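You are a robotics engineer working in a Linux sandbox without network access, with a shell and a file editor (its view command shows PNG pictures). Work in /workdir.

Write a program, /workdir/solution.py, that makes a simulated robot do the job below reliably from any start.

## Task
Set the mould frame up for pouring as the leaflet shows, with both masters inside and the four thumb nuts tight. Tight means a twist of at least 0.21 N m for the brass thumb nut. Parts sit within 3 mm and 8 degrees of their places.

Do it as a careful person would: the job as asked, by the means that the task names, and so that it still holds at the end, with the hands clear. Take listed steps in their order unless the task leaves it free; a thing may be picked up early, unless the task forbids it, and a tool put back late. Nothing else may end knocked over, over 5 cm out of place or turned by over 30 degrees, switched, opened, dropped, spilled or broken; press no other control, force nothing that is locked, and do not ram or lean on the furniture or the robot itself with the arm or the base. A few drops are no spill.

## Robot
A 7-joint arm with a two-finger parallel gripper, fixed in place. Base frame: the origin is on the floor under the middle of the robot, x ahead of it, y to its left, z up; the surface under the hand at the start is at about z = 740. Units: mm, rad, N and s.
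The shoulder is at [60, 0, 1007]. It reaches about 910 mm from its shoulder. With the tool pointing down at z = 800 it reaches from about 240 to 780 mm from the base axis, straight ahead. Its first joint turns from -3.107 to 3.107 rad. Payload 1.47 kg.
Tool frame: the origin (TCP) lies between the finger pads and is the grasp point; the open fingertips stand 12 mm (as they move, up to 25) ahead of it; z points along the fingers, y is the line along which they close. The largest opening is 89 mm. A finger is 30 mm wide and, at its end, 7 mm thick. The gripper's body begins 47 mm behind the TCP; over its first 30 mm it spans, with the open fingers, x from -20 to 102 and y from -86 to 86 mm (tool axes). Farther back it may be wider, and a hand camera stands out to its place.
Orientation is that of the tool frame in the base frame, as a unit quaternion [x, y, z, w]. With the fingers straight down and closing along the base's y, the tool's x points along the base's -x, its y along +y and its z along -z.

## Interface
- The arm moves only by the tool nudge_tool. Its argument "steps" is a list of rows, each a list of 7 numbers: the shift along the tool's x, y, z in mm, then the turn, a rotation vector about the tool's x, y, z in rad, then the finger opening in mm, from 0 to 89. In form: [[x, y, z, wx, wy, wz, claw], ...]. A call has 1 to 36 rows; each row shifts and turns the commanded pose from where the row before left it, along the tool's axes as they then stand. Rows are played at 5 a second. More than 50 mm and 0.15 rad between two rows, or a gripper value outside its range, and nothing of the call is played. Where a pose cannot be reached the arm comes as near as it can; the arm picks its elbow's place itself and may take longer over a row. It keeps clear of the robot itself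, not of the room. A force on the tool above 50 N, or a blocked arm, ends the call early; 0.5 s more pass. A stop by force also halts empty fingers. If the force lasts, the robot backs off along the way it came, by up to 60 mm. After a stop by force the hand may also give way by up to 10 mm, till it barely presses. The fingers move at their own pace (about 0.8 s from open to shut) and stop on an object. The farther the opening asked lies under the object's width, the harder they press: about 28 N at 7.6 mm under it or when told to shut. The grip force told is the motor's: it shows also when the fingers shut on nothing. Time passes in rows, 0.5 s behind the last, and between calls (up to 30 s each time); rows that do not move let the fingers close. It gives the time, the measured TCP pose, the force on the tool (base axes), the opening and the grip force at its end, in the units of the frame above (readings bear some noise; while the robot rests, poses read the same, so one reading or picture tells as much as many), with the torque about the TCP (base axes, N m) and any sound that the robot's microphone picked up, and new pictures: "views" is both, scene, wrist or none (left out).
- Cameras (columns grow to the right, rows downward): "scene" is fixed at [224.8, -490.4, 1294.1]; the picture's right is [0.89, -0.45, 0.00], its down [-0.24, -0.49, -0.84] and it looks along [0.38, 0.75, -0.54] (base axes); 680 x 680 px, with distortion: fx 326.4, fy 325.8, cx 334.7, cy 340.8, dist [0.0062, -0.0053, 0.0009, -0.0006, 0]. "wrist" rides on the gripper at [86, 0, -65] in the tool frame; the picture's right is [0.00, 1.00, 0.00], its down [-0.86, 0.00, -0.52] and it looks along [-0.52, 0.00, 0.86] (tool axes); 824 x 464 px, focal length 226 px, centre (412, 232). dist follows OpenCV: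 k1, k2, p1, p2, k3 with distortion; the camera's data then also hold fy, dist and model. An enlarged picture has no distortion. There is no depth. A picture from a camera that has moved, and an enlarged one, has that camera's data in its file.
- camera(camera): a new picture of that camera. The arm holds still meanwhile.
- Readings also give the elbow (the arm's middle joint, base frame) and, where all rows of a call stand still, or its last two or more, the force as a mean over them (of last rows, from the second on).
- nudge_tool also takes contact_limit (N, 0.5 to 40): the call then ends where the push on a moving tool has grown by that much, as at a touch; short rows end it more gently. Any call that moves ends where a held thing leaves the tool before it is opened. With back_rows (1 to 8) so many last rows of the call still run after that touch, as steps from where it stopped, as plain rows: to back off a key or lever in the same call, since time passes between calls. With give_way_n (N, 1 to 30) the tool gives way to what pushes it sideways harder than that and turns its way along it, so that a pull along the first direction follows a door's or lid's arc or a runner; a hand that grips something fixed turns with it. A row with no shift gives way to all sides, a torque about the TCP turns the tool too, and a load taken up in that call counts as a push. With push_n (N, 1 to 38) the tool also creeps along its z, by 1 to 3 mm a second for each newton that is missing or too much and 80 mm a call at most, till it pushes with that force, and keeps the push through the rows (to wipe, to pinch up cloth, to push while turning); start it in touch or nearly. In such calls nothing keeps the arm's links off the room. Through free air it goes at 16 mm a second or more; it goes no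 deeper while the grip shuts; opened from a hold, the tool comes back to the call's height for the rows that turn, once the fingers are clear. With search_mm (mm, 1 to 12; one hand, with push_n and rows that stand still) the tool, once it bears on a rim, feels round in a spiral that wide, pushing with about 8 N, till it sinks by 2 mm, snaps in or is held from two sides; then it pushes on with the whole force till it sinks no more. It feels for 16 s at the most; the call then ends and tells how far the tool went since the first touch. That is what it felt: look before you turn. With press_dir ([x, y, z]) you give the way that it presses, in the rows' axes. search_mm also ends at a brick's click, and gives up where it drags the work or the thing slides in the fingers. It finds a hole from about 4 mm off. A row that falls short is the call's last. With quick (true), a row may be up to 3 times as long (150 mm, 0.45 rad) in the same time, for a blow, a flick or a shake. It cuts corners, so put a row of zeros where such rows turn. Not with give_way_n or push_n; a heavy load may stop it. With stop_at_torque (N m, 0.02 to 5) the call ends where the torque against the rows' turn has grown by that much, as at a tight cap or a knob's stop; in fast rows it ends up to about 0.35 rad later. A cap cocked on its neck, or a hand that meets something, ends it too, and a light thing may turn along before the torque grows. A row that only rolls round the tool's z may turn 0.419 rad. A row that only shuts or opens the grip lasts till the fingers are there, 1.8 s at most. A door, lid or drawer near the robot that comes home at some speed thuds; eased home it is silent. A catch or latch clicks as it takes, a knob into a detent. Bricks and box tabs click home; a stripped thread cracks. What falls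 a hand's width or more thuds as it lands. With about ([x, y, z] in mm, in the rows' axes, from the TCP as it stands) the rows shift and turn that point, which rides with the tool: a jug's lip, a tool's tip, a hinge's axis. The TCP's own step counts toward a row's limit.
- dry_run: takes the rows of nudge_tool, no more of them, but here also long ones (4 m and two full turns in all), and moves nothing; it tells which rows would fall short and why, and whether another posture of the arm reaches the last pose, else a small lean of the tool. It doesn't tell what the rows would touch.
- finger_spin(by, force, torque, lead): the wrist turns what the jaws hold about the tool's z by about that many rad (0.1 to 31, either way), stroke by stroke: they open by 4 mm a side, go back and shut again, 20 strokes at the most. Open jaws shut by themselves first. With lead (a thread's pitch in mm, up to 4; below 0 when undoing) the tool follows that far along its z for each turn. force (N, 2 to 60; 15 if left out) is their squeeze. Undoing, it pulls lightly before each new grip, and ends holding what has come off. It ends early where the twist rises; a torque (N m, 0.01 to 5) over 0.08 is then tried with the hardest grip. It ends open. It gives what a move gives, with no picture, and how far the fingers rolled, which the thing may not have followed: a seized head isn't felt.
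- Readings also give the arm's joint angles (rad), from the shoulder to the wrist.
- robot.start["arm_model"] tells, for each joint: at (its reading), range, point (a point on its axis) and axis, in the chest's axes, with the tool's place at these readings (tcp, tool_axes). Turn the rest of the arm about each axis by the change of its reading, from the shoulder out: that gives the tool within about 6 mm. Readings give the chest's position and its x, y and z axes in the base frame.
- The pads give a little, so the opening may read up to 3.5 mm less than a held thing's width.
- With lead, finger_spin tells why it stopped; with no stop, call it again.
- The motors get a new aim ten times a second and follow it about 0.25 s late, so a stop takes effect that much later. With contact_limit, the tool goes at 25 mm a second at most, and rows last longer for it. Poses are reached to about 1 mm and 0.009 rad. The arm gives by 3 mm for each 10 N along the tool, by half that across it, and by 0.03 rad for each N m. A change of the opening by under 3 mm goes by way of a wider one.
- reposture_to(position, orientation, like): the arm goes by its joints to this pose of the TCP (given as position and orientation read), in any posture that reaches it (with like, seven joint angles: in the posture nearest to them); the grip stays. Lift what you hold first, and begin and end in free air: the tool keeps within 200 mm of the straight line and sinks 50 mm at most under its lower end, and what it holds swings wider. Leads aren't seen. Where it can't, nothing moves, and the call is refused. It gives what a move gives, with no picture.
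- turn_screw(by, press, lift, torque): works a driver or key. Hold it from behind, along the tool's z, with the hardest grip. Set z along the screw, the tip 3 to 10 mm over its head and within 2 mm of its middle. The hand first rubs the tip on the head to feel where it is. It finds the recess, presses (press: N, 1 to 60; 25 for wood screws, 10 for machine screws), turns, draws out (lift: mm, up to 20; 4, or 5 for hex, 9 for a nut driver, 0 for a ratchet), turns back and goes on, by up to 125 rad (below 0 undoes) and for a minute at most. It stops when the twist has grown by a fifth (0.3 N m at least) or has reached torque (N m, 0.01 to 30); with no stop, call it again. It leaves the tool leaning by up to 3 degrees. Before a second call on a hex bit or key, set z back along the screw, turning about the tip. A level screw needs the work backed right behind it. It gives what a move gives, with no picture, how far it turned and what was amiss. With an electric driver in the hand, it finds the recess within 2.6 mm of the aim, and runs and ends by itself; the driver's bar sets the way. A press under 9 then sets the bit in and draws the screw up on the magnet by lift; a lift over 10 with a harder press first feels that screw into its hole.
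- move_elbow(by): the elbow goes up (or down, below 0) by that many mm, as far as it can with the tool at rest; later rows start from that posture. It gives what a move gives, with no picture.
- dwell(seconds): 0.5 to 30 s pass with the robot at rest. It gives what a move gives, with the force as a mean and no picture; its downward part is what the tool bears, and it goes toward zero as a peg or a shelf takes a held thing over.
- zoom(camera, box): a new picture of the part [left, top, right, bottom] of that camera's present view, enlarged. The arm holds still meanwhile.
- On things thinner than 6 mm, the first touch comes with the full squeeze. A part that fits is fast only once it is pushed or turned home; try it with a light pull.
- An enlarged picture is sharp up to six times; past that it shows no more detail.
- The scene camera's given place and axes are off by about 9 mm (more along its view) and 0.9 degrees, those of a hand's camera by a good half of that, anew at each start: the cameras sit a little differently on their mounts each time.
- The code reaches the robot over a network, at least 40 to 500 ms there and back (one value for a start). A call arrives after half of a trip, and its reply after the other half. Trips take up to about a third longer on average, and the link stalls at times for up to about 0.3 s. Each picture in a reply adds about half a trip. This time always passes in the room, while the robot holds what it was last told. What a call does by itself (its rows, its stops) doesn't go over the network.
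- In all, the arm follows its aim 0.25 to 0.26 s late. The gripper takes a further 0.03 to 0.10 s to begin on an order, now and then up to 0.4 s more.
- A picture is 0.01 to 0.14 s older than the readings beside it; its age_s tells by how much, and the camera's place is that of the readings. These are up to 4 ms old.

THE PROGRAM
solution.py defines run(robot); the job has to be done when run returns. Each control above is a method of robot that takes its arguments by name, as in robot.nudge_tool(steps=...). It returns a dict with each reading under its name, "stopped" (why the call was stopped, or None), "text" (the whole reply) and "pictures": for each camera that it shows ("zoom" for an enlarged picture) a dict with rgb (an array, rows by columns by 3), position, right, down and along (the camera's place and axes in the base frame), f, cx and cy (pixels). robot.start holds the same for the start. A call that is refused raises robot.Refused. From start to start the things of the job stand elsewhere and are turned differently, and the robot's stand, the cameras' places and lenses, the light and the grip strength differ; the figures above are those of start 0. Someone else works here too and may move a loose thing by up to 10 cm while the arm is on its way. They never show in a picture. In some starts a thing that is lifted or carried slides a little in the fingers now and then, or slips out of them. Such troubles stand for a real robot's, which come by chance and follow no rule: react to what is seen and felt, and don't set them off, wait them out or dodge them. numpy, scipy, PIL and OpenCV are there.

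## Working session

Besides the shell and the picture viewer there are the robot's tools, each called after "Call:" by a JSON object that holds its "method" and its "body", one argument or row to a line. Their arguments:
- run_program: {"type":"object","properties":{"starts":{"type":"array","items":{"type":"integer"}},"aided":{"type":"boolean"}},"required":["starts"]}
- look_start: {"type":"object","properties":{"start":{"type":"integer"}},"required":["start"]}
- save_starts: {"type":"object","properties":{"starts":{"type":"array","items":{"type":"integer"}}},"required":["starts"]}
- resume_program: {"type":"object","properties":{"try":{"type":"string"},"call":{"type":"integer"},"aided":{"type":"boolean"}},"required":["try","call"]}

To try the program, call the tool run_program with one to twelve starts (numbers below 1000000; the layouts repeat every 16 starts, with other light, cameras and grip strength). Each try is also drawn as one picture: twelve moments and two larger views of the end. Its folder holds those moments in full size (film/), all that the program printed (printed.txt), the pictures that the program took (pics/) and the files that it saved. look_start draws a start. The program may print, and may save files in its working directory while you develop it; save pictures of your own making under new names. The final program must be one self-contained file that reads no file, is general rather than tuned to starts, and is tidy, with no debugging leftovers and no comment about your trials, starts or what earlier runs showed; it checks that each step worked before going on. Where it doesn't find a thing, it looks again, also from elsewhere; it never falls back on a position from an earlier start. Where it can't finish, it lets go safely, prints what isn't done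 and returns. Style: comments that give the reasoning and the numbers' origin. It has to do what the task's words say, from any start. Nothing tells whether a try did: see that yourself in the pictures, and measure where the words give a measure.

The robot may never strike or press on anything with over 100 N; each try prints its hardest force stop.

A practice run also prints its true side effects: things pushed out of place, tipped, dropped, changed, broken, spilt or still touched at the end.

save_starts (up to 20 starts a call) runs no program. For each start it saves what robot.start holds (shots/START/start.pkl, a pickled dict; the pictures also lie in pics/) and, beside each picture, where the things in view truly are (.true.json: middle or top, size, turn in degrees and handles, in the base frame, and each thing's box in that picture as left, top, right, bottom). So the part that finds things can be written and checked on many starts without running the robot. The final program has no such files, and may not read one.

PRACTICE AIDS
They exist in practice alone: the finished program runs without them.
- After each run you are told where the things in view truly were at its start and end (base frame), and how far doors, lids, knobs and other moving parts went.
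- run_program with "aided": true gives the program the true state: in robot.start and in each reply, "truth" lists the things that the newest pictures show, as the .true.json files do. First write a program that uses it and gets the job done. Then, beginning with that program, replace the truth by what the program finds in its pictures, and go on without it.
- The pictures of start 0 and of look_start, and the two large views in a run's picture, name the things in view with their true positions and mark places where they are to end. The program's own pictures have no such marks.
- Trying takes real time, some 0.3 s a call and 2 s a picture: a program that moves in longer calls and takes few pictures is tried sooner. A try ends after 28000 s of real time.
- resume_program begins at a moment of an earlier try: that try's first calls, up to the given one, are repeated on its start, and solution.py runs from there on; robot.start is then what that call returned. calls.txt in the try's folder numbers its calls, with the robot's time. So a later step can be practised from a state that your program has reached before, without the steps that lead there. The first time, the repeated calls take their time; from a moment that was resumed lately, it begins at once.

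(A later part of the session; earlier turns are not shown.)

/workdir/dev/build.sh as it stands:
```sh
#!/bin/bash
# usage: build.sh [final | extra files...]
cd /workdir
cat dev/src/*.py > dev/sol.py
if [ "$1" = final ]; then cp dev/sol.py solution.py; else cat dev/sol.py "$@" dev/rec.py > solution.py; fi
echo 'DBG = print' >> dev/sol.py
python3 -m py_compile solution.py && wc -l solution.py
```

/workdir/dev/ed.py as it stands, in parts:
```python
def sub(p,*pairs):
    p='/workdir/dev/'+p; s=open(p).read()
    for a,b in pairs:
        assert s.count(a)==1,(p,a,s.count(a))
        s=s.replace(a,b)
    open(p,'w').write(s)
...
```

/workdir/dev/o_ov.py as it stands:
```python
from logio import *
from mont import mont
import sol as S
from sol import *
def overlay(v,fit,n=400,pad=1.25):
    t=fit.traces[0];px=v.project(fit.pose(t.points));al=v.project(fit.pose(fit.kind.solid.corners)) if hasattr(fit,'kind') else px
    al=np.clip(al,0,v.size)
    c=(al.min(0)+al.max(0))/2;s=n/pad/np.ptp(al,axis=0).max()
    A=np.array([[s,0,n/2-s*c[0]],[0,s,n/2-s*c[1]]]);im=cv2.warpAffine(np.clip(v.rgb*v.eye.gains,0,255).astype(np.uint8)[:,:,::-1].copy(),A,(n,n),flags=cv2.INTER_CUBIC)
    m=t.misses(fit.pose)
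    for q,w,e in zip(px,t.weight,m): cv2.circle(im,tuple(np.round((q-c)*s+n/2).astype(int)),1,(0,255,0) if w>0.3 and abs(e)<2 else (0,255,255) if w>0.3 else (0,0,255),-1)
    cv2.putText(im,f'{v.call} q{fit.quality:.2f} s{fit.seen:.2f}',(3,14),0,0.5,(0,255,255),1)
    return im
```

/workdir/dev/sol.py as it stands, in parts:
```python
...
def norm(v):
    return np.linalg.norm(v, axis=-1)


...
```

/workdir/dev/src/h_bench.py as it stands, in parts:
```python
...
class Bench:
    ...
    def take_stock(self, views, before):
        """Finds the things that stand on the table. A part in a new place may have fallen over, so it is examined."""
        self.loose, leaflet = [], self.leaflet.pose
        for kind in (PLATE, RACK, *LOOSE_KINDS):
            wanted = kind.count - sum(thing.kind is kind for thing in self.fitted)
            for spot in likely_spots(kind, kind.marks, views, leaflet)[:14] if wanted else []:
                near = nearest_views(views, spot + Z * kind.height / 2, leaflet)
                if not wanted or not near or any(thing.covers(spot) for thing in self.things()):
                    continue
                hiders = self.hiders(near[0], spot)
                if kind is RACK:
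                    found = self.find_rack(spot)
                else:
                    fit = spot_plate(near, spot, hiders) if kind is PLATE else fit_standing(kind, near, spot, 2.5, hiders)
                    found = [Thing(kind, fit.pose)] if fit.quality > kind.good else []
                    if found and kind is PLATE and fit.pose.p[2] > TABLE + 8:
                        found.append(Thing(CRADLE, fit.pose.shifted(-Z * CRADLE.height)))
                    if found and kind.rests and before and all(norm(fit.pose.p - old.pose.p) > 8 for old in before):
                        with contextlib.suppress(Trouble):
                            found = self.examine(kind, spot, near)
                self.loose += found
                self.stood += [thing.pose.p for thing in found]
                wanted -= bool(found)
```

```bash
cd /workdir && cat dev/rec.py dev/t_state.py dev/t_tip.py dev/t_tmp.py dev/tr.sh dev/ed.py; cat dev/o_map.py
```

```text
# ---- development recorder (not part of the final program) ----
import pickle as _pk, traceback as _tb, sys as _sys
class _Rec:
    def __init__(s, robot):
        s._r = robot; s.start = robot.start; s.Refused = robot.Refused
        s._f = open('log.pkl', 'wb'); s._n = 0
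        if 'scene' not in (s.start.get('pictures') or {}):
            s.start = dict(robot.dwell(seconds=0.5)); s.start['pictures'] = robot.camera(camera='wrist')['pictures']; s._n = 2
        s._put('start', {}, s.start)
    def _put(s, name, kw, r):
        q = dict(r)
        q['pictures'] = {k: {**{a: b for a, b in v.items() if a != 'rgb'}, 'jpg': cv2.imencode('.jpg', v['rgb'][:, :, ::-1], [cv2.IMWRITE_JPEG_QUALITY, 96, cv2.IMWRITE_JPEG_SAMPLING_FACTOR, cv2.IMWRITE_JPEG_SAMPLING_FACTOR_444])[1]} for k, v in (r.get('pictures') or {}).items()}
        _pk.dump((name, kw, q), s._f); s._f.flush()
    def __getattr__(s, name):
        def call(**kw):
            r = getattr(s._r, name)(**kw); s._n += 1; s._put(name, kw, r); return r
        return call
_R = []
def DBG(*a, **k): print(f'{_R[0]._n:4d}' if _R else '', *a, **k)
def DUMP(w):
    b = w.bench; e = b.eye; done = [i for i, s in enumerate(w.seats) if s.done]
    _pk.dump((e.mount.p,e.mount.R,b.base.pose.p,b.base.pose.yaw,b.leaflet.pose.p,b.leaflet.pose.yaw,e.gains,[(t.kind.name,t.pose.p,t.pose.R) for t in b.loose],[(t.kind.name,t.pose.p,t.pose.R) for t in b.fitted],e.offset,done),open(f'state{_R[0]._n}.pkl' if done else 'cal.pkl','wb'))
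    DBG('state', len(done), 't', w.arm.reply['t'])
_look = Eye.look
def _look2(s, *a, **k):
    v = _look(s, *a, **k); v.call = _R[0]._n; return v
Eye.look = _look2
_fit = Fit.__init__; _ff = []
def _fit2(s, kind, views, guess, spread, axes=np.eye(3), pivot=None, hiders=(), shifts=None):
    import sys
    _fit(s, kind, views, guess, spread, axes, pivot, hiders, shifts)
    names = {id(v): n for n, v in globals().items() if isinstance(v, Kind)}; names.update({id(v.solid): n for n, v in globals().items() if isinstance(v, Kind)})
    if not _ff: _ff.append(open('fits.pkl', 'wb'))
    _pk.dump(dict(by=sys._getframe(1).f_code.co_name, kind=names.get(id(kind)), calls=[getattr(v, 'call', 0) for v in views], guess=(guess.p, guess.R), spread=spread, axes=axes, pivot=pivot,
                  hiders=[(names.get(id(h)), p.p, p.R) for h, p in hiders], shifts=shifts, pose=(s.pose.p, s.pose.R), quality=s.quality, seen=s.seen), _ff[0]); _ff[0].flush()
Fit.__init__ = _fit2
_run = run
def run(robot):
    import sys
    np.set_printoptions(suppress=True, linewidth=200)
    out = sys.stdout; sys.stdout = open('out.txt', 'w', buffering=1)
    try: _R.append(_Rec(robot)); _run(_R[0])
    except Exception: _tb.print_exc(file=sys.stdout); print(_tb.format_exc()[-150:], file=out)
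    finally: sys.stdout = out; print(*[l for l in open('out.txt') if l.startswith(('Stopped', 'The mould'))], sum('TROUBLE' in l for l in open('out.txt')), 'troubles')
def dump(b, name='cal.pkl'):
    import pickle; e=b.eye
    pickle.dump((e.mount.p,e.mount.R,b.base.pose.p,b.base.pose.yaw,b.leaflet.pose.p,b.leaflet.pose.yaw,e.gains,[(t.kind.name,t.pose.p,t.pose.R) for t in b.loose],[(t.kind.name,t.pose.p,t.pose.R) for t in b.fitted],e.offset),open(name,'wb'))
def restore(b, name):
    import pickle; c=pickle.load(open('/workdir/runs/'+name,'rb')); K={k.name:k for k in globals().values() if isinstance(k,Kind)}
    b.eye.mount=Pose(c[0],c[1]); b.base=Thing(BASE,upright(c[2],c[3])); b.leaflet=Thing(LEAFLET,upright(c[4],c[5])); b.eye.gains=c[6]
    b.loose,b.fitted=[[Thing(K[n],Pose(p,R)) for n,p,R in l] for l in c[7:9]]
    b.stood=[t.pose.p for t in b.loose]+[b.leaflet.pose((-250,s,0)) for s in (-300,300)]
    if len(c)>9: b.eye.offsets=[c[9]]*30
def brief(arm):
    r=arm.reply
    return ' | '.join(l for l in r['text'].split('\n') if not l.startswith(('chest','elbow','joint','orient','grasp_f')))
def carry_on(robot, name):
    import pickle
    w=Fitter(robot); restore(w.bench,name); c=pickle.load(open('/workdir/runs/'+name,'rb'))
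    for i in c[10]: w.seats[i].done=True
    return w
def finish(w, n=99):
    for seat in [s for s in w.seats if not s.done][:n]: w.fill(seat)
def tip_over(w, kind, tilt, used, height=6, spot=None, turn_by=0.0):
    b=w.bench; arm=w.arm
    w.fetch(kind); load=b.load; hand=Hand(arm.width+20,load)
    spots=[(spot,0)] if spot is not None else [(s,c) for s,c in b.free_spots(30)]
    ch=[(kind.resting(s+Z*height,tool_axes(bearing(s)+turn_by+y,tilt*DEG)@load.pose.R)@load.pose.inv(),c+abs(y)*.2) for s,c in spots for y in (0,.5,-.5,1,-1,1.5,-1.5)]
    ch=[(hand.raised(t,TABLE+3),c) for t,c in ch]
    tool=b.obstacles().best_of(ch,hand) if spot is None else hand.raised(ch[0][0])
    b.travel(hand.raised(tool)); arm.move(tool,20); arm.grip(kind.width+20); b.load=None
    print('dropped',kind.name,tool(load.middle).round())
    b.loose.append(Thing(BLOCK,upright(np.r_[tool(load.middle)[:2],TABLE])))
def tell(w,names):
    for t in w.arm.robot.camera(camera='wrist').get('truth') or []:
        if t['tilt']>3: print('TRUE',t['name'],t['centre'],t['tilt'])
def run(robot):
    w=carry_on(robot,'021_start12/cal.pkl'); b=w.bench
    for group in (((KEY,50,0.5),(POST,50,-0.8)),((ACORN,55,1.0),(FUNNEL,45,0),(TOADSTOOL,50,-1))):
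        for kind,tilt,tb in group:
            for _ in range(2):
                try: tip_over(w,kind,tilt,[],turn_by=tb); break
                except Trouble as e: print(e); b.survey()
        b.survey(); tell(w,0); DUMP(w)
        for _ in range(5):
            for t in [t for t in b.loose if t.pose.lean>0.3][:1]:
                try: w.pick(t); w.fetch(t.kind); w.put_away()
                except Trouble as e: DBG('TROUBLE',e); w.recover(True); tell(w,0)
#!/bin/bash
# tr.sh run [start] [before] [maxlines]
for d in $(printf "/workdir/runs/%03d_start" $1)${2:-*}; do
echo "== ${d##*start}"; grep -E '^ *[0-9]+ ' $d/out.txt | grep -v -E '^ *[0-9]* (state|rack)' | grep --no-group-separator -B${3:-0} -E 'TROUBLE|SLID|felt top|examined|lost|relaxed|lacks \[.[a-z]' | head -${4:-25} | cut -c1-150; done
def sub(p,*pairs):
    p='/workdir/dev/'+p; s=open(p).read()
    for a,b in pairs:
        assert s.count(a)==1,(p,a,s.count(a))
        s=s.replace(a,b)
    open(p,'w').write(s)
def between(p,a,b,new):
    p='/workdir/dev/'+p; s=open(p).read(); assert s.count(a)==1,(p,a,s.count(a))
    i=s.index(a); j=s.index(b,i+1) if b else len(s)
    open(p,'w').write(s[:i]+new+s[j:])
from o_ov import *
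import sys
exec(open('/workdir/dev/t_state.py').read())
class B: pass
def bench_of(name):
    class Eye_: pass
    b=S.Bench.__new__(S.Bench); b.eye=Eye_(); b.load=None; restore(b,name); return b
def draw(b,extra=(),n=700):
    im=np.full((n,n,3),255,np.uint8); s=n/1100
    def px(p): return np.stack([(550-p[...,1])*s,(1050-p[...,0])*s],-1).astype(np.int32)
    for t in b.things():
        for pc in t.kind.solid.pieces: cv2.polylines(im,[cv2.convexHull(px(t.pose(pc)))],True,(0,0,0) if t not in b.fitted else (0,130,0),1)
        cv2.putText(im,t.kind.name.split()[-1][:4] if 'master' not in t.kind.name else t.kind.name[:4],tuple(int(v) for v in px(t.pose.p)+(5,-5)),0,0.35,(200,0,0),1)
    for pts in extra:
        for q in px(pts): cv2.circle(im,tuple(int(v) for v in q),1,(0,0,255),-1)
    cv2.circle(im,tuple(int(v) for v in px(SHOULDER)),5,(0,0,255),-1)
    return im
if __name__=='__main__':
    ims=[]
    for a in sys.argv[1:]:
        run,_,st=a.partition(':'); b=bench_of(rundir(run).split('/')[-1]+'/'+(st or 'cal')+'.pkl')
        print(a,'base in leaflet',b.leaflet.pose.inv()(b.base.pose.p),'leaf',b.leaflet.pose.p,b.leaflet.pose.yaw/DEG,'base yaw',b.base.pose.yaw/DEG)
        ims.append(draw(b))
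    mont(ims,'/tmp/m.png',2)
```

```bash
cd /workdir/dev && python3 - <<'E'
from ed import *
sub('src/h_bench.py',("""                    if found and kind.rests and before and all(norm(fit.pose.p - old.pose.p) > 8 for old in before):
""","""                    stayed = any(old.kind is kind and norm(fit.pose.p - old.pose.p) < 8 and old.pose.lean < 0.3
                                 for old in before)
                    if found and kind.rests and before and not stayed:
"""))
E
./build.sh
```

```text
1765 solution.py
```

Call:
{"method": "run_program", "body": {
  "starts": [16,17,18,19,20,21,22,23,26]
}}

```text
start 16: the program ran to its end; ended at 809 s after 484 calls; force stops 0; side effects: frame key on the floor; picture: runs/026_start16/film.png
truly, at the start (base frame, mm): mould frame base middle [435.0, 274.0, 788.0], turned -53.0 degrees; toadstool master middle [262.0, 209.0, 762.0], turned -45.0 degrees; acorn master middle [318.0, 188.0, 762.0], turned 17.0 degrees; blue register key middle [219.0, 302.0, 751.0], turned -161.0 degrees; blue register key middle [789.0, 85.0, 751.0], turned 173.0 degrees; blue register key middle [384.0, 116.0, 751.0], turned -151.0 degrees; blue register key middle [675.0, 112.0, 751.0], turned -26.0 degrees; slotted corner post middle [299.0, 251.0, 770.0], turned 47.0 degrees; slotted corner post middle [180.0, 354.0, 770.0], turned 156.0 degrees; slotted corner post middle [234.0, 508.0, 770.0], turned 26.0 degrees; slotted corner post middle [364.0, 160.0, 770.0], turned 47.0 degrees; short acrylic wall middle [516.0, 116.0, 778.0], turned -49.0 degrees; short acrylic wall middle [543.0, 140.0, 778.0], turned -49.0 degrees; long acrylic wall middle [571.0, 165.0, 778.0], turned -49.0 degrees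; long acrylic wall middle [599.0, 189.0, 778.0], turned -49.0 degrees; teal top plate middle [300.0, 409.0, 758.0], turned -45.0 degrees
truly, at the end (base frame, mm): mould frame base middle [435.0, 274.0, 788.0], turned -53.0 degrees; toadstool master middle [262.0, 209.0, 762.0], turned -45.0 degrees; acorn master middle [318.0, 188.0, 762.0], turned 17.0 degrees; blue register key middle [388.0, 288.0, 768.0], turned 117.0 degrees; blue register key middle [789.0, 85.0, 751.0], turned 173.0 degrees; blue register key middle [846.0, -58.0, 7.0], turned 77.0 degrees; blue register key middle [675.0, 112.0, 751.0], turned -26.0 degrees; slotted corner post middle [299.0, 251.0, 770.0], turned 47.0 degrees; slotted corner post middle [180.0, 354.0, 770.0], turned 156.0 degrees; slotted corner post middle [234.0, 508.0, 770.0], turned 26.0 degrees; slotted corner post middle [364.0, 160.0, 770.0], turned 47.0 degrees; short acrylic wall middle [516.0, 116.0, 778.0], turned -49.0 degrees; short acrylic wall middle [543.0, 140.0, 778.0], turned -49.0 degrees; long acrylic wall middle [571.0, 165.0, 778.0], turned -49.0 degrees; long acrylic wall middle [599.0, 189.0, 778.0], turned -49.0 degrees; teal top plate middle [300.0, 409.0, 758.0], turned -45.0 degrees
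Stopped: the arm fell short of a pose.
 7 troubles

start 17: the program ran to its end; ended at 1570 s after 779 calls; force stops 0; side effects: none; picture: runs/026_start17/film.png
truly, at the start (base frame, mm): mould frame base middle [380.0, 338.0, 788.0], turned -51.0 degrees; toadstool master middle [320.0, 206.0, 762.0], turned -157.0 degrees; acorn master middle [404.0, 99.0, 762.0], turned -170.0 degrees; blue register key middle [533.0, 96.0, 751.0], turned -42.0 degrees; blue register key middle [539.0, 0.0, 751.0], turned 60.0 degrees; blue register key middle [377.0, 158.0, 751.0], turned -4.0 degrees; blue register key middle [712.0, 155.0, 751.0], turned 43.0 degrees; slotted corner post middle [138.0, 525.0, 770.0], turned 142.0 degrees; slotted corner post middle [124.0, 350.0, 770.0], turned -167.0 degrees; slotted corner post middle [90.0, 398.0, 770.0], turned 46.0 degrees; slotted corner post middle [229.0, 294.0, 770.0], turned -65.0 degrees; short acrylic wall middle [466.0, 162.0, 778.0], turned -51.0 degrees; short acrylic wall middle [495.0, 185.0, 778.0], turned -51.0 degrees; long acrylic wall middle [523.0, 209.0, 778.0], turned -51.0 degrees; long acrylic wall middle [552.0, 232.0, 778.0], turned -51.0 degrees; teal top plate middle [201.0, 430.0, 758.0], turned -43.0 degrees
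truly, at the end (base frame, mm): mould frame base middle [378.0, 338.0, 788.0], turned -51.0 degrees; toadstool master middle [365.0, 356.0, 779.0], turned -48.0 degrees; acorn master middle [394.0, 319.0, 779.0], turned 115.0 degrees; blue register key middle [381.0, 288.0, 768.0], turned 87.0 degrees; blue register key middle [376.0, 388.0, 768.0], turned 168.0 degrees; blue register key middle [330.0, 350.0, 768.0], turned -55.0 degrees; blue register key middle [427.0, 325.0, 768.0], turned -28.0 degrees; slotted corner post middle [458.0, 319.0, 787.0], turned 130.0 degrees; slotted corner post middle [376.0, 420.0, 787.0], turned -143.0 degrees; slotted corner post middle [380.0, 256.0, 787.0], turned 43.0 degrees; slotted corner post middle [298.0, 357.0, 787.0], turned -147.0 degrees; short acrylic wall middle [338.0, 388.0, 787.0], turned 39.0 degrees; short acrylic wall middle [419.0, 288.0, 787.0], turned 39.0 degrees; long acrylic wall middle [338.0, 306.0, 787.0], turned 129.0 degrees; long acrylic wall middle [417.0, 369.0, 787.0], turned 129.0 degrees; teal top plate middle [378.0, 339.0, 821.0], turned -51.0 degrees
The mould frame is set up for pouring.
 3 troubles

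start 18: the program ran to its end; ended at 1457 s after 650 calls; force stops 0; side effects: none; picture: runs/026_start18/film.png
truly, at the start (base frame, mm): mould frame base middle [448.0, -69.0, 788.0], turned -92.0 degrees; toadstool master middle [299.0, -168.0, 762.0], turned 58.0 degrees; acorn master middle [324.0, -9.0, 762.0], turned 31.0 degrees; blue register key middle [346.0, -95.0, 751.0], turned 174.0 degrees; blue register key middle [423.0, -200.0, 751.0], turned -178.0 degrees; blue register key middle [308.0, -109.0, 751.0], turned 99.0 degrees; blue register key middle [547.0, -435.0, 751.0], turned -128.0 degrees; slotted corner post middle [525.0, 238.0, 770.0], turned -177.0 degrees; slotted corner post middle [300.0, -69.0, 770.0], turned -120.0 degrees; slotted corner post middle [291.0, -242.0, 770.0], turned -126.0 degrees; slotted corner post middle [300.0, 267.0, 770.0], turned 91.0 degrees; short acrylic wall middle [402.0, -284.0, 778.0], turned -85.0 degrees; short acrylic wall middle [438.0, -280.0, 778.0], turned -85.0 degrees; long acrylic wall middle [475.0, -277.0, 778.0], turned -85.0 degrees; long acrylic wall middle [512.0, -273.0, 778.0], turned -85.0 degrees; teal top plate middle [399.0, 134.0, 758.0], turned -95.0 degrees
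truly, at the end (base frame, mm): mould frame base middle [447.0, -68.0, 788.0], turned -91.0 degrees; toadstool master middle [448.0, -46.0, 779.0], turned 37.0 degrees; acorn master middle [448.0, -93.0, 779.0], turned -10.0 degrees; blue register key middle [479.0, -28.0, 768.0], turned -137.0 degrees; blue register key middle [417.0, -107.0, 768.0], turned -70.0 degrees; blue register key middle [418.0, -27.0, 768.0], turned 169.0 degrees; blue register key middle [477.0, -109.0, 768.0], turned -68.0 degrees; slotted corner post middle [497.0, -134.0, 787.0], turned 82.0 degrees; slotted corner post middle [399.0, -2.0, 787.0], turned -180.0 degrees; slotted corner post middle [499.0, -4.0, 787.0], turned -177.0 degrees; slotted corner post middle [397.0, -132.0, 787.0], turned 88.0 degrees; short acrylic wall middle [449.0, -4.0, 787.0], turned -1.0 degrees; short acrylic wall middle [447.0, -133.0, 787.0], turned 0.0 degrees; long acrylic wall middle [398.0, -67.0, 787.0], turned -91.0 degrees; long acrylic wall middle [499.0, -69.0, 787.0], turned -91.0 degrees; teal top plate middle [448.0, -67.0, 821.0], turned -91.0 degrees
The mould frame is set up for pouring.
 0 troubles

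start 19: the program ran to its end; ended at 1502 s after 779 calls; force stops 0; side effects: none; picture: runs/026_start19/film.png
truly, at the start (base frame, mm): mould frame base middle [302.0, 344.0, 788.0], turned -50.0 degrees; toadstool master middle [102.0, 416.0, 762.0], turned -153.0 degrees; acorn master middle [156.0, 307.0, 762.0], turned 102.0 degrees; blue register key middle [344.0, 124.0, 751.0], turned 124.0 degrees; blue register key middle [395.0, 138.0, 751.0], turned -138.0 degrees; blue register key middle [531.0, 91.0, 751.0], turned -154.0 degrees; blue register key middle [592.0, 235.0, 751.0], turned -22.0 degrees; slotted corner post middle [161.0, 381.0, 770.0], turned -19.0 degrees; slotted corner post middle [87.0, 620.0, 770.0], turned 138.0 degrees; slotted corner post middle [36.0, 484.0, 770.0], turned -26.0 degrees; slotted corner post middle [246.0, 245.0, 770.0], turned -143.0 degrees; short acrylic wall middle [427.0, 196.0, 778.0], turned -45.0 degrees; short acrylic wall middle [453.0, 222.0, 778.0], turned -45.0 degrees; long acrylic wall middle [479.0, 248.0, 778.0], turned -45.0 degrees; long acrylic wall middle [505.0, 275.0, 778.0], turned -45.0 degrees; teal top plate middle [168.0, 528.0, 758.0], turned -35.0 degrees
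truly, at the end (base frame, mm): mould frame base middle [301.0, 345.0, 788.0], turned -49.0 degrees; toadstool master middle [288.0, 361.0, 779.0], turned 67.0 degrees; acorn master middle [317.0, 327.0, 779.0], turned 72.0 degrees; blue register key middle [252.0, 355.0, 768.0], turned 125.0 degrees; blue register key middle [298.0, 395.0, 768.0], turned 4.0 degrees; blue register key middle [304.0, 295.0, 768.0], turned -115.0 degrees; blue register key middle [350.0, 334.0, 768.0], turned 9.0 degrees; slotted corner post middle [296.0, 427.0, 787.0], turned -140.0 degrees; slotted corner post middle [381.0, 328.0, 787.0], turned 42.0 degrees; slotted corner post middle [220.0, 362.0, 787.0], turned -140.0 degrees; short acrylic wall middle [259.0, 394.0, 787.0], turned 41.0 degrees; short acrylic wall middle [343.0, 295.0, 787.0], turned 40.0 degrees; long acrylic wall middle [262.0, 313.0, 787.0], turned 131.0 degrees; teal top plate middle [301.0, 344.0, 821.0], turned -49.0 degrees; orange pouring cone middle [284.0, 696.0, 765.0], turned -114.0 degrees; brass thumb nut middle [712.0, 353.0, 747.0], turned -24.0 degrees
Stopped: a thumb nut is not where it was.
 8 troubles

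start 20: the program ran to its end; ended at 1349 s after 644 calls; force stops 0; side effects: none; picture: runs/026_start20/film.png
truly, at the start (base frame, mm): mould frame base middle [458.0, -43.0, 788.0], turned -88.0 degrees; toadstool master middle [287.0, -54.0, 762.0], turned 148.0 degrees; acorn master middle [325.0, 4.0, 762.0], turned 116.0 degrees; blue register key middle [335.0, -92.0, 751.0], turned 57.0 degrees; blue register key middle [310.0, -177.0, 751.0], turned 55.0 degrees; blue register key middle [526.0, -329.0, 751.0], turned 37.0 degrees; blue register key middle [389.0, -368.0, 751.0], turned -74.0 degrees; slotted corner post middle [294.0, 172.0, 770.0], turned -118.0 degrees; slotted corner post middle [321.0, 101.0, 770.0], turned 74.0 degrees; slotted corner post middle [467.0, 288.0, 770.0], turned 168.0 degrees; slotted corner post middle [327.0, 54.0, 770.0], turned 72.0 degrees; short acrylic wall middle [368.0, -240.0, 778.0], turned -97.0 degrees; short acrylic wall middle [405.0, -245.0, 778.0], turned -97.0 degrees; long acrylic wall middle [441.0, -249.0, 778.0], turned -97.0 degrees; long acrylic wall middle [478.0, -254.0, 778.0], turned -97.0 degrees; teal top plate middle [464.0, 168.0, 758.0], turned -85.0 degrees
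truly, at the end (base frame, mm): mould frame base middle [457.0, -42.0, 788.0], turned -87.0 degrees; toadstool master middle [457.0, -20.0, 779.0], turned 90.0 degrees; acorn master middle [458.0, -65.0, 779.0], turned 48.0 degrees; blue register key middle [426.0, -4.0, 768.0], turned 80.0 degrees; blue register key middle [485.0, 0.0, 768.0], turned 147.0 degrees; blue register key middle [488.0, -80.0, 768.0], turned -21.0 degrees; blue register key middle [429.0, -83.0, 768.0], turned 44.0 degrees; slotted corner post middle [410.0, -109.0, 787.0], turned -178.0 degrees; slotted corner post middle [504.0, 25.0, 787.0], turned -179.0 degrees; slotted corner post middle [510.0, -105.0, 787.0], turned 3.0 degrees; slotted corner post middle [404.0, 20.0, 787.0], turned 0.0 degrees; short acrylic wall middle [454.0, 23.0, 787.0], turned 3.0 degrees; short acrylic wall middle [460.0, -108.0, 787.0], turned 3.0 degrees; long acrylic wall middle [406.0, -45.0, 787.0], turned -87.0 degrees; long acrylic wall middle [507.0, -40.0, 787.0], turned -87.0 degrees; teal top plate middle [457.0, -42.0, 821.0], turned -88.0 degrees
The mould frame is set up for pouring.
 1 troubles

start 21: the program ran to its end; ended at 1349 s after 629 calls; force stops 0; side effects: none; picture: runs/026_start21/film.png
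truly, at the start (base frame, mm): mould frame base middle [426.0, 426.0, 788.0], turned -46.0 degrees; toadstool master middle [90.0, 543.0, 762.0], turned -155.0 degrees; acorn master middle [359.0, 276.0, 762.0], turned 129.0 degrees; blue register key middle [260.0, 467.0, 751.0], turned -40.0 degrees; blue register key middle [438.0, 251.0, 751.0], turned 125.0 degrees; blue register key middle [340.0, 376.0, 751.0], turned 137.0 degrees; blue register key middle [693.0, 182.0, 751.0], turned 107.0 degrees; slotted corner post middle [324.0, 784.0, 770.0], turned 26.0 degrees; slotted corner post middle [190.0, 472.0, 770.0], turned 5.0 degrees; slotted corner post middle [139.0, 633.0, 770.0], turned -178.0 degrees; slotted corner post middle [277.0, 353.0, 770.0], turned -120.0 degrees; short acrylic wall middle [498.0, 267.0, 778.0], turned -45.0 degrees; short acrylic wall middle [524.0, 293.0, 778.0], turned -45.0 degrees; long acrylic wall middle [550.0, 319.0, 778.0], turned -45.0 degrees; long acrylic wall middle [576.0, 345.0, 778.0], turned -45.0 degrees; teal top plate middle [271.0, 599.0, 758.0], turned -47.0 degrees
truly, at the end (base frame, mm): mould frame base middle [425.0, 425.0, 788.0], turned -46.0 degrees; toadstool master middle [409.0, 441.0, 779.0], turned -131.0 degrees; acorn master middle [441.0, 408.0, 779.0], turned 104.0 degrees; blue register key middle [431.0, 376.0, 768.0], turned -6.0 degrees; blue register key middle [376.0, 434.0, 768.0], turned 99.0 degrees; blue register key middle [420.0, 475.0, 768.0], turned 171.0 degrees; blue register key middle [475.0, 417.0, 768.0], turned 91.0 degrees; slotted corner post middle [506.0, 413.0, 787.0], turned -135.0 degrees; slotted corner post middle [416.0, 507.0, 787.0], turned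 41.0 degrees; slotted corner post middle [434.0, 344.0, 787.0], turned -133.0 degrees; slotted corner post middle [343.0, 438.0, 787.0], turned -47.0 degrees; short acrylic wall middle [380.0, 472.0, 787.0], turned 44.0 degrees; short acrylic wall middle [470.0, 379.0, 787.0], turned 44.0 degrees; long acrylic wall middle [388.0, 391.0, 787.0], turned 134.0 degrees; long acrylic wall middle [461.0, 459.0, 787.0], turned 134.0 degrees; teal top plate middle [425.0, 426.0, 821.0], turned -46.0 degrees
The mould frame is set up for pouring.
 0 troubles

start 22: the program ran to its end; ended at 1555 s after 621 calls; force stops 0; side effects: none; picture: runs/026_start22/film.png
truly, at the start (base frame, mm): mould frame base middle [461.0, -35.0, 788.0], turned -87.0 degrees; toadstool master middle [306.0, -57.0, 762.0], turned -122.0 degrees; acorn master middle [312.0, 3.0, 762.0], turned 173.0 degrees; blue register key middle [369.0, -157.0, 751.0], turned -160.0 degrees; blue register key middle [366.0, -370.0, 751.0], turned 110.0 degrees; blue register key middle [328.0, -145.0, 751.0], turned -127.0 degrees; blue register key middle [509.0, -371.0, 751.0], turned 59.0 degrees; slotted corner post middle [376.0, 292.0, 770.0], turned 89.0 degrees; slotted corner post middle [316.0, 202.0, 770.0], turned -113.0 degrees; slotted corner post middle [316.0, 315.0, 770.0], turned -150.0 degrees; slotted corner post middle [286.0, 258.0, 770.0], turned -54.0 degrees; short acrylic wall middle [399.0, -254.0, 778.0], turned -77.0 degrees; short acrylic wall middle [435.0, -245.0, 778.0], turned -77.0 degrees; long acrylic wall middle [471.0, -237.0, 778.0], turned -77.0 degrees; long acrylic wall middle [507.0, -228.0, 778.0], turned -77.0 degrees; teal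 top plate middle [419.0, 164.0, 758.0], turned -85.0 degrees
truly, at the end (base frame, mm): mould frame base middle [461.0, -34.0, 788.0], turned -87.0 degrees; toadstool master middle [459.0, -12.0, 779.0], turned 171.0 degrees; acorn master middle [461.0, -58.0, 779.0], turned 105.0 degrees; blue register key middle [488.0, 8.0, 768.0], turned -17.0 degrees; blue register key middle [433.0, -75.0, 768.0], turned -166.0 degrees; blue register key middle [428.0, 4.0, 768.0], turned -124.0 degrees; blue register key middle [492.0, -73.0, 768.0], turned 22.0 degrees; slotted corner post middle [514.0, -97.0, 787.0], turned -93.0 degrees; slotted corner post middle [407.0, 29.0, 787.0], turned -86.0 degrees; slotted corner post middle [414.0, -101.0, 787.0], turned -177.0 degrees; slotted corner post middle [507.0, 34.0, 787.0], turned 8.0 degrees; short acrylic wall middle [457.0, 31.0, 787.0], turned 3.0 degrees; short acrylic wall middle [464.0, -98.0, 787.0], turned 3.0 degrees; long acrylic wall middle [411.0, -36.0, 787.0], turned -87.0 degrees; long acrylic wall middle [512.0, -31.0, 787.0], turned -87.0 degrees; teal top plate middle [460.0, -34.0, 821.0], turned -87.0 degrees
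The mould frame is set up for pouring.
 0 troubles

start 23: the program ran to its end; ended at 2088 s after 963 calls; force stops 0; side effects: none; picture: runs/026_start23/film.png
truly, at the start (base frame, mm): mould frame base middle [329.0, 408.0, 788.0], turned -47.0 degrees; toadstool master middle [502.0, 199.0, 762.0], turned -106.0 degrees; acorn master middle [53.0, 594.0, 762.0], turned -144.0 degrees; blue register key middle [522.0, 143.0, 751.0], turned -82.0 degrees; blue register key middle [639.0, 348.0, 751.0], turned 162.0 degrees; blue register key middle [417.0, 152.0, 751.0], turned -102.0 degrees; blue register key middle [302.0, 266.0, 751.0], turned -22.0 degrees; slotted corner post middle [166.0, 380.0, 770.0], turned 38.0 degrees; slotted corner post middle [208.0, 792.0, 770.0], turned 13.0 degrees; slotted corner post middle [338.0, 213.0, 770.0], turned 10.0 degrees; slotted corner post middle [20.0, 523.0, 770.0], turned 52.0 degrees; short acrylic wall middle [427.0, 267.0, 778.0], turned -45.0 degrees; short acrylic wall middle [453.0, 293.0, 778.0], turned -45.0 degrees; long acrylic wall middle [479.0, 319.0, 778.0], turned -45.0 degrees; long acrylic wall middle [505.0, 345.0, 778.0], turned -45.0 degrees; teal top plate middle [186.0, 553.0, 758.0], turned -49.0 degrees
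truly, at the end (base frame, mm): mould frame base middle [328.0, 408.0, 788.0], turned -47.0 degrees; toadstool master middle [312.0, 424.0, 779.0], turned 28.0 degrees; acorn master middle [344.0, 390.0, 779.0], turned 128.0 degrees; blue register key middle [334.0, 358.0, 768.0], turned 42.0 degrees; blue register key middle [378.0, 399.0, 768.0], turned -155.0 degrees; blue register key middle [323.0, 457.0, 768.0], turned -49.0 degrees; blue register key middle [280.0, 416.0, 768.0], turned -99.0 degrees; slotted corner post middle [409.0, 395.0, 787.0], turned 41.0 degrees; slotted corner post middle [208.0, 792.0, 770.0], turned 13.0 degrees; slotted corner post middle [247.0, 421.0, 787.0], turned 41.0 degrees; slotted corner post middle [336.0, 326.0, 787.0], turned 47.0 degrees; short acrylic wall middle [284.0, 455.0, 787.0], turned 43.0 degrees; short acrylic wall middle [372.0, 360.0, 787.0], turned 43.0 degrees; long acrylic wall middle [290.0, 373.0, 787.0], turned 133.0 degrees; long acrylic wall middle [364.0, 443.0, 787.0], turned 133.0 degrees; teal top plate middle [328.0, 408.0, 821.0], turned -47.0 degrees
The mould frame is set up for pouring.
 6 troubles

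start 26: the program ran to its end; ended at 1390 s after 643 calls; force stops 0; side effects: none; picture: runs/026_start26/film.png
truly, at the start (base frame, mm): mould frame base middle [367.0, 357.0, 788.0], turned -44.0 degrees; toadstool master middle [117.0, 352.0, 762.0], turned -117.0 degrees; acorn master middle [279.0, 265.0, 762.0], turned 124.0 degrees; blue register key middle [532.0, 94.0, 751.0], turned -116.0 degrees; blue register key middle [685.0, 291.0, 751.0], turned 134.0 degrees; blue register key middle [688.0, 174.0, 751.0], turned 168.0 degrees; blue register key middle [685.0, 118.0, 751.0], turned -17.0 degrees; slotted corner post middle [202.0, 273.0, 770.0], turned -154.0 degrees; slotted corner post middle [188.0, 625.0, 770.0], turned -59.0 degrees; slotted corner post middle [342.0, 186.0, 770.0], turned -55.0 degrees; slotted corner post middle [119.0, 431.0, 770.0], turned -168.0 degrees; short acrylic wall middle [456.0, 169.0, 778.0], turned -39.0 degrees; short acrylic wall middle [480.0, 198.0, 778.0], turned -39.0 degrees; long acrylic wall middle [503.0, 227.0, 778.0], turned -39.0 degrees; long acrylic wall middle [526.0, 255.0, 778.0], turned -39.0 degrees; teal top plate middle [215.0, 491.0, 758.0], turned -50.0 degrees
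truly, at the end (base frame, mm): mould frame base middle [366.0, 357.0, 788.0], turned -44.0 degrees; toadstool master middle [351.0, 373.0, 779.0], turned -82.0 degrees; acorn master middle [384.0, 341.0, 779.0], turned 120.0 degrees; blue register key middle [317.0, 364.0, 768.0], turned -92.0 degrees; blue register key middle [417.0, 351.0, 768.0], turned -178.0 degrees; blue register key middle [374.0, 309.0, 768.0], turned -135.0 degrees; blue register key middle [359.0, 407.0, 768.0], turned 49.0 degrees; slotted corner post middle [285.0, 368.0, 787.0], turned -134.0 degrees; slotted corner post middle [448.0, 347.0, 787.0], turned 133.0 degrees; slotted corner post middle [355.0, 439.0, 787.0], turned 46.0 degrees; slotted corner post middle [378.0, 276.0, 787.0], turned 135.0 degrees; short acrylic wall middle [320.0, 404.0, 787.0], turned 46.0 degrees; short acrylic wall middle [413.0, 312.0, 787.0], turned 46.0 degrees; long acrylic wall middle [331.0, 323.0, 787.0], turned 136.0 degrees; long acrylic wall middle [401.0, 394.0, 787.0], turned 136.0 degrees; teal top plate middle [366.0, 358.0, 821.0], turned -44.0 degrees
The mould frame is set up for pouring.
 0 troubles
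```

```bash
cd /workdir; dev/tr.sh 26 16 2 45; dev/tr.sh 26 19 1 40; dev/tr.sh 26 23 1 50
```

```text
== 16
 114    base [-0.07  0.08  0.  ] -2 0.96 0.88
 114    sits [0. 0. 0.] 0.0 0.0 0.89
 114 TROUBLE a blue key does not sit in its place |  20.5
 142    examined corner post [262. 145. 740.] [218.5 131.2 770. ] 0 0.31 0.63
 142 survey lacks ['blue key'] 21
 165 survey lacks ['blue key'] 21
 168    examined blue key [434. 292. 764.] [430.2 290.9 767.7] 90 0.88 0.94
 245 blue key [549. -51. 747.] seen [0.1 0.2 0. ] 0.87 1.0 tilt 36 54 gap 25.0
 249    width 13.7 [-0.   0.1 -0.1] [0.2 0.6 0.1] 16.7
 250 TROUBLE a blue key can't be stood upright |  13.7
 318 blue key [550. -51. 747.] seen [-0.1 -0.1  0. ] 0.87 1.0 tilt 36 54 gap 25.0
 321    width 13.6 [-0.1  0.2  0.1] [-0.2  0.3  0.2] 16.6
 322 TROUBLE a blue key can't be stood upright |  13.6
 326    hold [0.38 0.11 0.55] [1.9  0.12 0.45] -8.0 0.81 0.81 
 329    set down 90 [548.8 -50.  746.1] [-0.1  0.3 -0.7] True
 359 survey lacks ['blue key'] 21
 372 TROUBLE the arm fell short of a pose |  88.7
 403    examined corner post [262. 145. 740.] [226.2 117.7 751. ] 90 0.26 0.53
 403 survey lacks ['blue key'] 21
 424 survey lacks ['blue key'] 21
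 427    examined blue key [810.  65. 740.] [789.1  85.8 751. ] 0 1.0 0.32
 430    examined blue key [534. -50. 740.] [538.3 -49.3 746.9] 90 0.94 1.0
 465    hold [ 0.2   0.09 -0.03] [ 1.98  0.1  -0.25] -8.0 0.82 0.78 
 471    set down 90 [549.4 -51.2 744.8] [ 0.5 -1.2 -2. ] False
 471 TROUBLE a blue key has left the fingers |  5.4
 476 TROUBLE the arm fell short of a pose |  88.6
 482 TROUBLE the arm fell short of a pose |  88.6
== 19
 110 blue key [395. 138. 740.] seen [0. 0. 0.] 0.0 1.0 tilt 0 0 gap 21.8
 110 TROUBLE a blue key is not where it was |  27.5
 139    examined blue key [462. 133. 740.] [463.1 132.7 751. ] 0 0.96 1.0
 609 thumb nut [711. 352. 740.] seen [2.  2.3 0. ] 0.28 1.0 tilt 36 36 gap 4.1
 609 TROUBLE a thumb nut is not where it was |  42.1
 632    examined thumb nut [714. 348. 740.] [712.  353.1 746.7] 0 0.9 0.77
 636 thumb nut [712. 353. 740.] seen [1.  1.5 0. ] 0.31 1.0 tilt 36 36 gap 3.0
 636 TROUBLE a thumb nut is not where it was |  40.5
 660    examined thumb nut [707. 354. 740.] [712.2 353.  746.7] 0 0.92 0.77
 664 thumb nut [712. 353. 740.] seen [0.9 2.1 0. ] 0.28 1.0 tilt 36 36 gap 2.9
 664 TROUBLE a thumb nut is not where it was |  41.8
 688    examined thumb nut [707. 354. 740.] [712.1 353.  746.7] 0 0.91 0.8
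 692 thumb nut [712. 353. 740.] seen [0.9 1.9 0. ] 0.36 1.0 tilt 36 36 gap 2.7
 692 TROUBLE a thumb nut is not where it was |  40.7
 716    examined thumb nut [707. 354. 740.] [712.1 353.  746.7] 0 0.92 0.77
 720 thumb nut [712. 353. 740.] seen [1. 2. 0.] 0.31 1.0 tilt 36 36 gap 3.1
 720 TROUBLE a thumb nut is not where it was |  41.9
 744    examined thumb nut [711. 350. 740.] [712.1 353.  746.7] 0 0.91 1.0
 748 thumb nut [712. 353. 740.] seen [1.  1.9 0. ] 0.27 1.0 tilt 36 36 gap 2.8
 748 TROUBLE a thumb nut is not where it was |  41.2
 772    examined thumb nut [709. 352. 740.] [712.1 353.  746.7] 0 0.93 1.0
 776 thumb nut [712. 353. 740.] seen [0.3 1.3 0. ] 0.22 1.0 tilt 36 36 gap 2.8
 776 TROUBLE a thumb nut is not where it was |  40.8
== 23
 222 corner post [206. 279. 740.] seen [-1.8 -0.5  0. ] 0.17 1.0 tilt 0 0 gap 25.0
 222 TROUBLE a corner post is not where it was |  36.3
 254    examined corner post [205. 278. 740.] [187.4 241.9 751. ] 90 0.34 0.53
 257    examined corner post [204. 785. 740.] [211.3 778.  770. ] 0 0.46 1.0
 257 survey lacks ['corner post'] 16
 284    examined corner post [206. 787. 740.] [211.3 778.2 770. ] 0 0.45 1.0
 284 survey lacks ['corner post'] 16
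 287    examined corner post [206. 783. 740.] [211.2 778.1 770. ] 0 0.37 0.92
 290    examined corner post [182. 585. 764.] [166.  570.6 760.7] 89 0.51 0.79
 361    sits [ 0.07 -0.33 -2.06] -2.1 0.86 0.66
 361 TROUBLE the hand can't get at a corner post |  28.6
 391    examined corner post [205. 278. 740.] [188.5 241.5 751. ] 90 0.38 0.54
 394    examined corner post [206. 783. 740.] [211.4 777.8 770. ] 0 0.46 1.0
 394 survey lacks ['corner post'] 13
 421    examined corner post [208. 785. 740.] [211.3 778.  770. ] 0 0.47 1.0
 424    examined corner post [308. 509. 740.] [320.7 478.  770. ] 0 0.35 0.38
 424 survey lacks ['corner post'] 13
 427    examined corner post [324. 495. 740.] [322.7 468.4 770. ] 0 0.3 0.56
 430    examined corner post [180. 582. 764.] [165.8 570.  762.4] 90 0.61 0.8
 438    width 12.6 [ 1.2 -0.6  3.7] [-0.6 -0.2  1.2] 0.8
 439 TROUBLE the fingers did not close on a corner post |  35.5
 469    examined corner post [205. 278. 740.] [187.3 242.7 751. ] 90 0.32 0.53
 472    examined corner post [204. 785. 740.] [211.7 775.4 770. ] 0 0.32 1.0
 472 survey lacks ['corner post'] 13
 499    examined corner post [206. 783. 740.] [211.3 778.1 770. ] 0 0.45 1.0
 499 survey lacks ['corner post'] 13
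 502    examined corner post [206. 783. 740.] [208.  783.1 770. ] 0 0.28 0.91
 505    examined corner post [145. 553. 740.] [162.5 564.5 751. ] 90 0.54 0.57
 505 TROUBLE the hand can't get at a corner post |  88.3
 535    examined corner post [205. 278. 740.] [187.9 242.1 751. ] 90 0.33 0.51
 538    examined corner post [212. 794. 740.] [211.4 777.9 770. ] 0 0.41 1.0
 538 survey lacks ['corner post'] 13
 565    examined corner post [212. 790. 740.] [211.2 778.  770. ] 0 0.44 1.0
 568    examined corner post [308. 509. 740.] [317.3 485.4 770. ] 0 0.59 0.34
 590 corner post [ 26. 480. 740.] seen [-0.4 -1.7  0. ] 0.28 1.0 tilt 0 0 gap 25.0
 590 TROUBLE a corner post is not where it was |  36.1
 621    examined corner post [ 25. 485. 740.] [ 19.8 481.5 770. ] 0 0.58 0.94
 679    base [-0.14 -0.15  0.  ] 0 0.99 0.48
 681    hold [-0.17 -0.06 -0.05] [-0.51  0.02 -6.31] 1.0 0.64 0.92 SLID
 883    width 28.2 [ 0.2  0.1 -0. ] [-0.1  0.3  0.6] 20.5
 884 TROUBLE a thumb nut has left the fingers |  18.1
 911    examined thumb nut [ 25. 481. 740.] [ 24.9 480.4 746.7] 0 0.71 1.0
```

```bash
cd /workdir && grep -E '^ *[0-9]+ ' runs/026_start16/out.txt | sed -n 1,75p | cut -c1-140
```

```text
  60 rack 0.63 [-46.  -4.   0.] 132.0
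  63 rack 0.67 [0. 2. 0.] 132.0
  63 survey lacks [] 23
  63 state 0 t 79.2
  67 blue key [218. 302. 740.] seen [ 0.6 -0.9  0. ] 0.99 1.0 tilt 0 0 gap 25.0
  69    width 13.5 [-0.3 -0.1  0.2] [-0.2  0.2 -0.8] 16.3
  74    base [ 0.5  -0.03  0.  ] 0 0.93 1.0
  76    hold [0.12 0.08 0.13] [-0.48  0.12  0.55] 15.0 0.99 0.99 
  82    first [-0.7  0.7  7.7]
  88    touch 6 [-0.9  0.2  4.1]
  89    down [-0.7 -0.3  0.2] [-4. -2.  1.] False
  94    base [-0.31  0.29  0.  ] -3 0.96 0.94
  94    sits [ 0.04 -0.31 -0.07] -0.1 0.98 0.85
  94 state 1 t 124.4
  98 blue key [384. 116. 740.] seen [-0.3  0.8  0. ] 1.0 1.0 tilt 0 0 gap 22.5
 101    width 13.8 [-0.2 -0.2  0.1] [-0.   0.3 -0.2] 16.5
 106    base [-0.04 -0.35  0.  ] 2 0.95 0.7
 108    hold [0.3  0.03 0.14] [-0.07  0.04  0.41] 11.0 1.0 1.0 
 109    first [-0.3 -1.  22. ]
 109    touch 0 [-0.3 -1.  22. ]
 114    base [-0.07  0.08  0.  ] -2 0.96 0.88
 114    sits [0. 0. 0.] 0.0 0.0 0.89
 114 TROUBLE a blue key does not sit in its place |  20.5
 136 rack 0.53 [-44.  -6.   0.] 132.0
 139 rack 0.58 [0. 0. 0.] 132.0
 142    examined corner post [262. 145. 740.] [218.5 131.2 770. ] 0 0.31 0.63
 142 survey lacks ['blue key'] 21
 162 rack 0.67 [-18. -36.   0.] 132.0
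 165 rack 0.7 [0. 0. 0.] 132.0
 165 survey lacks ['blue key'] 21
 168    examined blue key [434. 292. 764.] [430.2 290.9 767.7] 90 0.88 0.94
 168 state 1 t 242.7
 172 blue key [441. 291. 768.] seen [ 0.4 -0.2  0. ] 0.65 0.85 tilt 65 25 gap 1.1
 176    width 13.6 [0.  0.1 0.5] [ 0.1 -0.4 -0.3] 19.4
 181    hold [-0.76  0.65  0.26] [2.97 0.43 2.33] -2.0 0.56 0.46 
 184    set down 90 [548.6 -50.6 751.1] [-0.4 -0.1  4.2] True
 190 blue key [549. -51. 747.] seen [ 1.4 -0.6  0. ] 0.88 1.0 tilt 36 54 gap 25.0
 194    width 13.3 [-0.  -0.  -0.1] [-0.2 -0.5  0.8] 18.2
 200    hold [-0.01  0.07 -0.27] [ 1.97  0.08 -0.51] -9.0 0.88 0.81 
 204    set down 90 [548.4 -50.4 746.4] [-0.5  0.  -0.5] True
 210 blue key [548. -50. 747.] seen [-0.2 -0.5  0. ] 0.87 1.0 tilt 36 54 gap 25.0
 212    width 13.7 [-0.   0.2 -0. ] [-0.1  0.2  0.4] 16.5
 217    hold [ 0.08  0.06 -0.12] [ 2.04  0.07 -0.4 ] -7.0 0.84 0.78 
 220    set down 90 [549.4 -50.1 746.7] [ 0.5  0.3 -0.1] True
 226 blue key [549. -50. 747.] seen [-0.2  0.2  0. ] 0.89 1.0 tilt 36 54 gap 25.0
 230    width 13.6 [ 0.  -0.  -0.1] [ 0.6  0.  -0.1] 16.4
 235    hold [ 0.14  0.05 -0.08] [ 1.98  0.06 -0.29] -9.0 0.84 0.79 
 238    set down 90 [548.6 -50.7 746.5] [-0.3 -0.1 -0.3] True
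 245 blue key [549. -51. 747.] seen [0.1 0.2 0. ] 0.87 1.0 tilt 36 54 gap 25.0
 249    width 13.7 [-0.   0.1 -0.1] [0.2 0.6 0.1] 16.7
 250 TROUBLE a blue key can't be stood upright |  13.7
 254    hold [ 0.07  0.05 -0.04] [ 1.85  0.06 -0.22] -8.0 0.82 0.81 
 258    set down 90 [549.4 -50.3 746.1] [ 0.5  0.5 -0.8] True
 264 blue key [549. -50. 747.] seen [-0.   1.1  0. ] 0.87 1.0 tilt 36 54 gap 25.0
 268    width 13.5 [ 0.2 -0.2 -0. ] [-0.1  0.7 -0.5] 16.8
 273    hold [0.24 0.14 0.06] [ 1.99  0.14 -0.12] -9.0 0.82 0.78 
 276    set down 90 [549.5 -51.2 746.3] [ 0.6 -0.9 -0.5] True
 282 blue key [549. -51. 747.] seen [ 0.  -3.2  0. ] 0.87 1.0 tilt 36 54 gap 25.0
 284    width 13.6 [ 0.2 -0.1  0.2] [0.3 0.5 0.7] 16.1
 289    hold [0.34 0.03 0.17] [2.08 0.04 0.02] -9.0 0.79 0.78 
 292    set down 90 [549.6 -49.6 746.7] [ 0.6  0.9 -0.2] True
 298 blue key [550. -50. 747.] seen [-0.2  0.1  0. ] 0.84 1.0 tilt 36 54 gap 25.0
 302    width 13.5 [-0.2  0.  -0. ] [ 0.7  0.1 -0.9] 16.7
 307    hold [-0.17  0.03 -0.37] [ 1.98  0.05 -0.7 ] -8.0 0.86 0.81 
 311    set down 90 [549.9 -51.  746.8] [ 1.  -0.7 -0. ] True
 318 blue key [550. -51. 747.] seen [-0.1 -0.1  0. ] 0.87 1.0 tilt 36 54 gap 25.0
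 321    width 13.6 [-0.1  0.2  0.1] [-0.2  0.3  0.2] 16.6
 322 TROUBLE a blue key can't be stood upright |  13.6
 326    hold [0.38 0.11 0.55] [1.9  0.12 0.45] -8.0 0.81 0.81 
 329    set down 90 [548.8 -50.  746.1] [-0.1  0.3 -0.7] True
 355 rack 0.59 [-45.  -4.   0.] 132.0
 359 rack 0.64 [-2.  2.  0.] 132.0
 359 survey lacks ['blue key'] 21
 372 TROUBLE the arm fell short of a pose |  88.7
 397 rack 0.63 [-44.  -6.   0.] 132.0
```

```bash
cd /workdir && cat dev/o_log.py dev/o_pic.py dev/fitio.py | head -90
```

```text
import sys; from logio import *
L=load(sys.argv[1],False)
for i in range(int(sys.argv[2]),min(len(L),int(sys.argv[3])+1)):
    n,kw,r=L[i]
    if 'position' in r: print(i,n[:6],len(kw.get('steps',[])),{k:v for k,v in kw.items() if k not in('steps','press_dir','seconds')},r['t'],r['position'],r.get('mean force',r['force']),r['torque'],r['grip_width'],r['grasp_force'],(r['stopped'] or '')[:60],[l for l in r['text'].split('\n') if 'sound' in l or 'hear' in l] or '')
    else: print(i,n)
import sys; from logio import *; from mont import mont
ims=[]
for a in sys.argv[3:]:
    run,idx=a.split(':'); L=load(run,False)
    for i in map(int,idx.split(',')):
        while not L[i][2].get('pictures'): i-=1
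        p=list(L[i][2]['pictures'].values())[-1]; im=cv2.imdecode(p['jpg'],1); im=cv2.resize(im,(824,464),interpolation=cv2.INTER_AREA); cv2.putText(im,f'{run}:{i}',(5,22),0,0.8,(0,255,255),2); ims.append(im)
mont(ims,'/tmp/m.png',int(sys.argv[1]),float(sys.argv[2]))
from o_ov import *
class Run:
    def __init__(s,run):
        s.eye,V,s.L=views(run,S,False); s.base,s.leaf=calib(run,s.eye,S); s.D={v.call:v for v in V}; s.F=[]
        f=open(rundir(run)+'/fits.pkl','rb')
        while True:
            try: s.F.append(pickle.load(f))
            except EOFError: break
    def view(s,c):
        v=s.D[c]
        if not getattr(v,'isfull',0): full(v); v.isfull=1
        return v
    def fit(s,r,**o):
        a=dict(kind=getattr(S,r['kind']),views=[s.view(c) for c in r['calls']],guess=Pose(*r['guess']),spread=r['spread'],axes=r['axes'],pivot=r['pivot'],hiders=[(getattr(S,n).solid,Pose(p,R)) for n,p,R in r['hiders']],shifts=r['shifts']); a.update(o)
        return S.Fit(**a)
    def at(s,c,by=None): return [r for r in s.F if r['calls']==[c] and (by is None or r['by']==by)]
if __name__=='__main__':
    import sys; ims=[]
    for a in sys.argv[3:]:
        run,idx=a.split(':'); R=Run(run)
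        for i in idx.split(','):
            c,_,k=i.partition('.'); r=R.at(int(c))[int(k or 0)]; f=R.fit(r); print(a[:5],i,r['by'],r['kind'],f.pose.p-r['guess'][0],round(f.quality,2),'was',r['pose'][0]-r['guess'][0],round(r['quality'],2))
            ims.append(overlay(R.view(int(c)),f,int(sys.argv[2]),1.1))
    mont(ims,'/tmp/m.png',int(sys.argv[1]))
```

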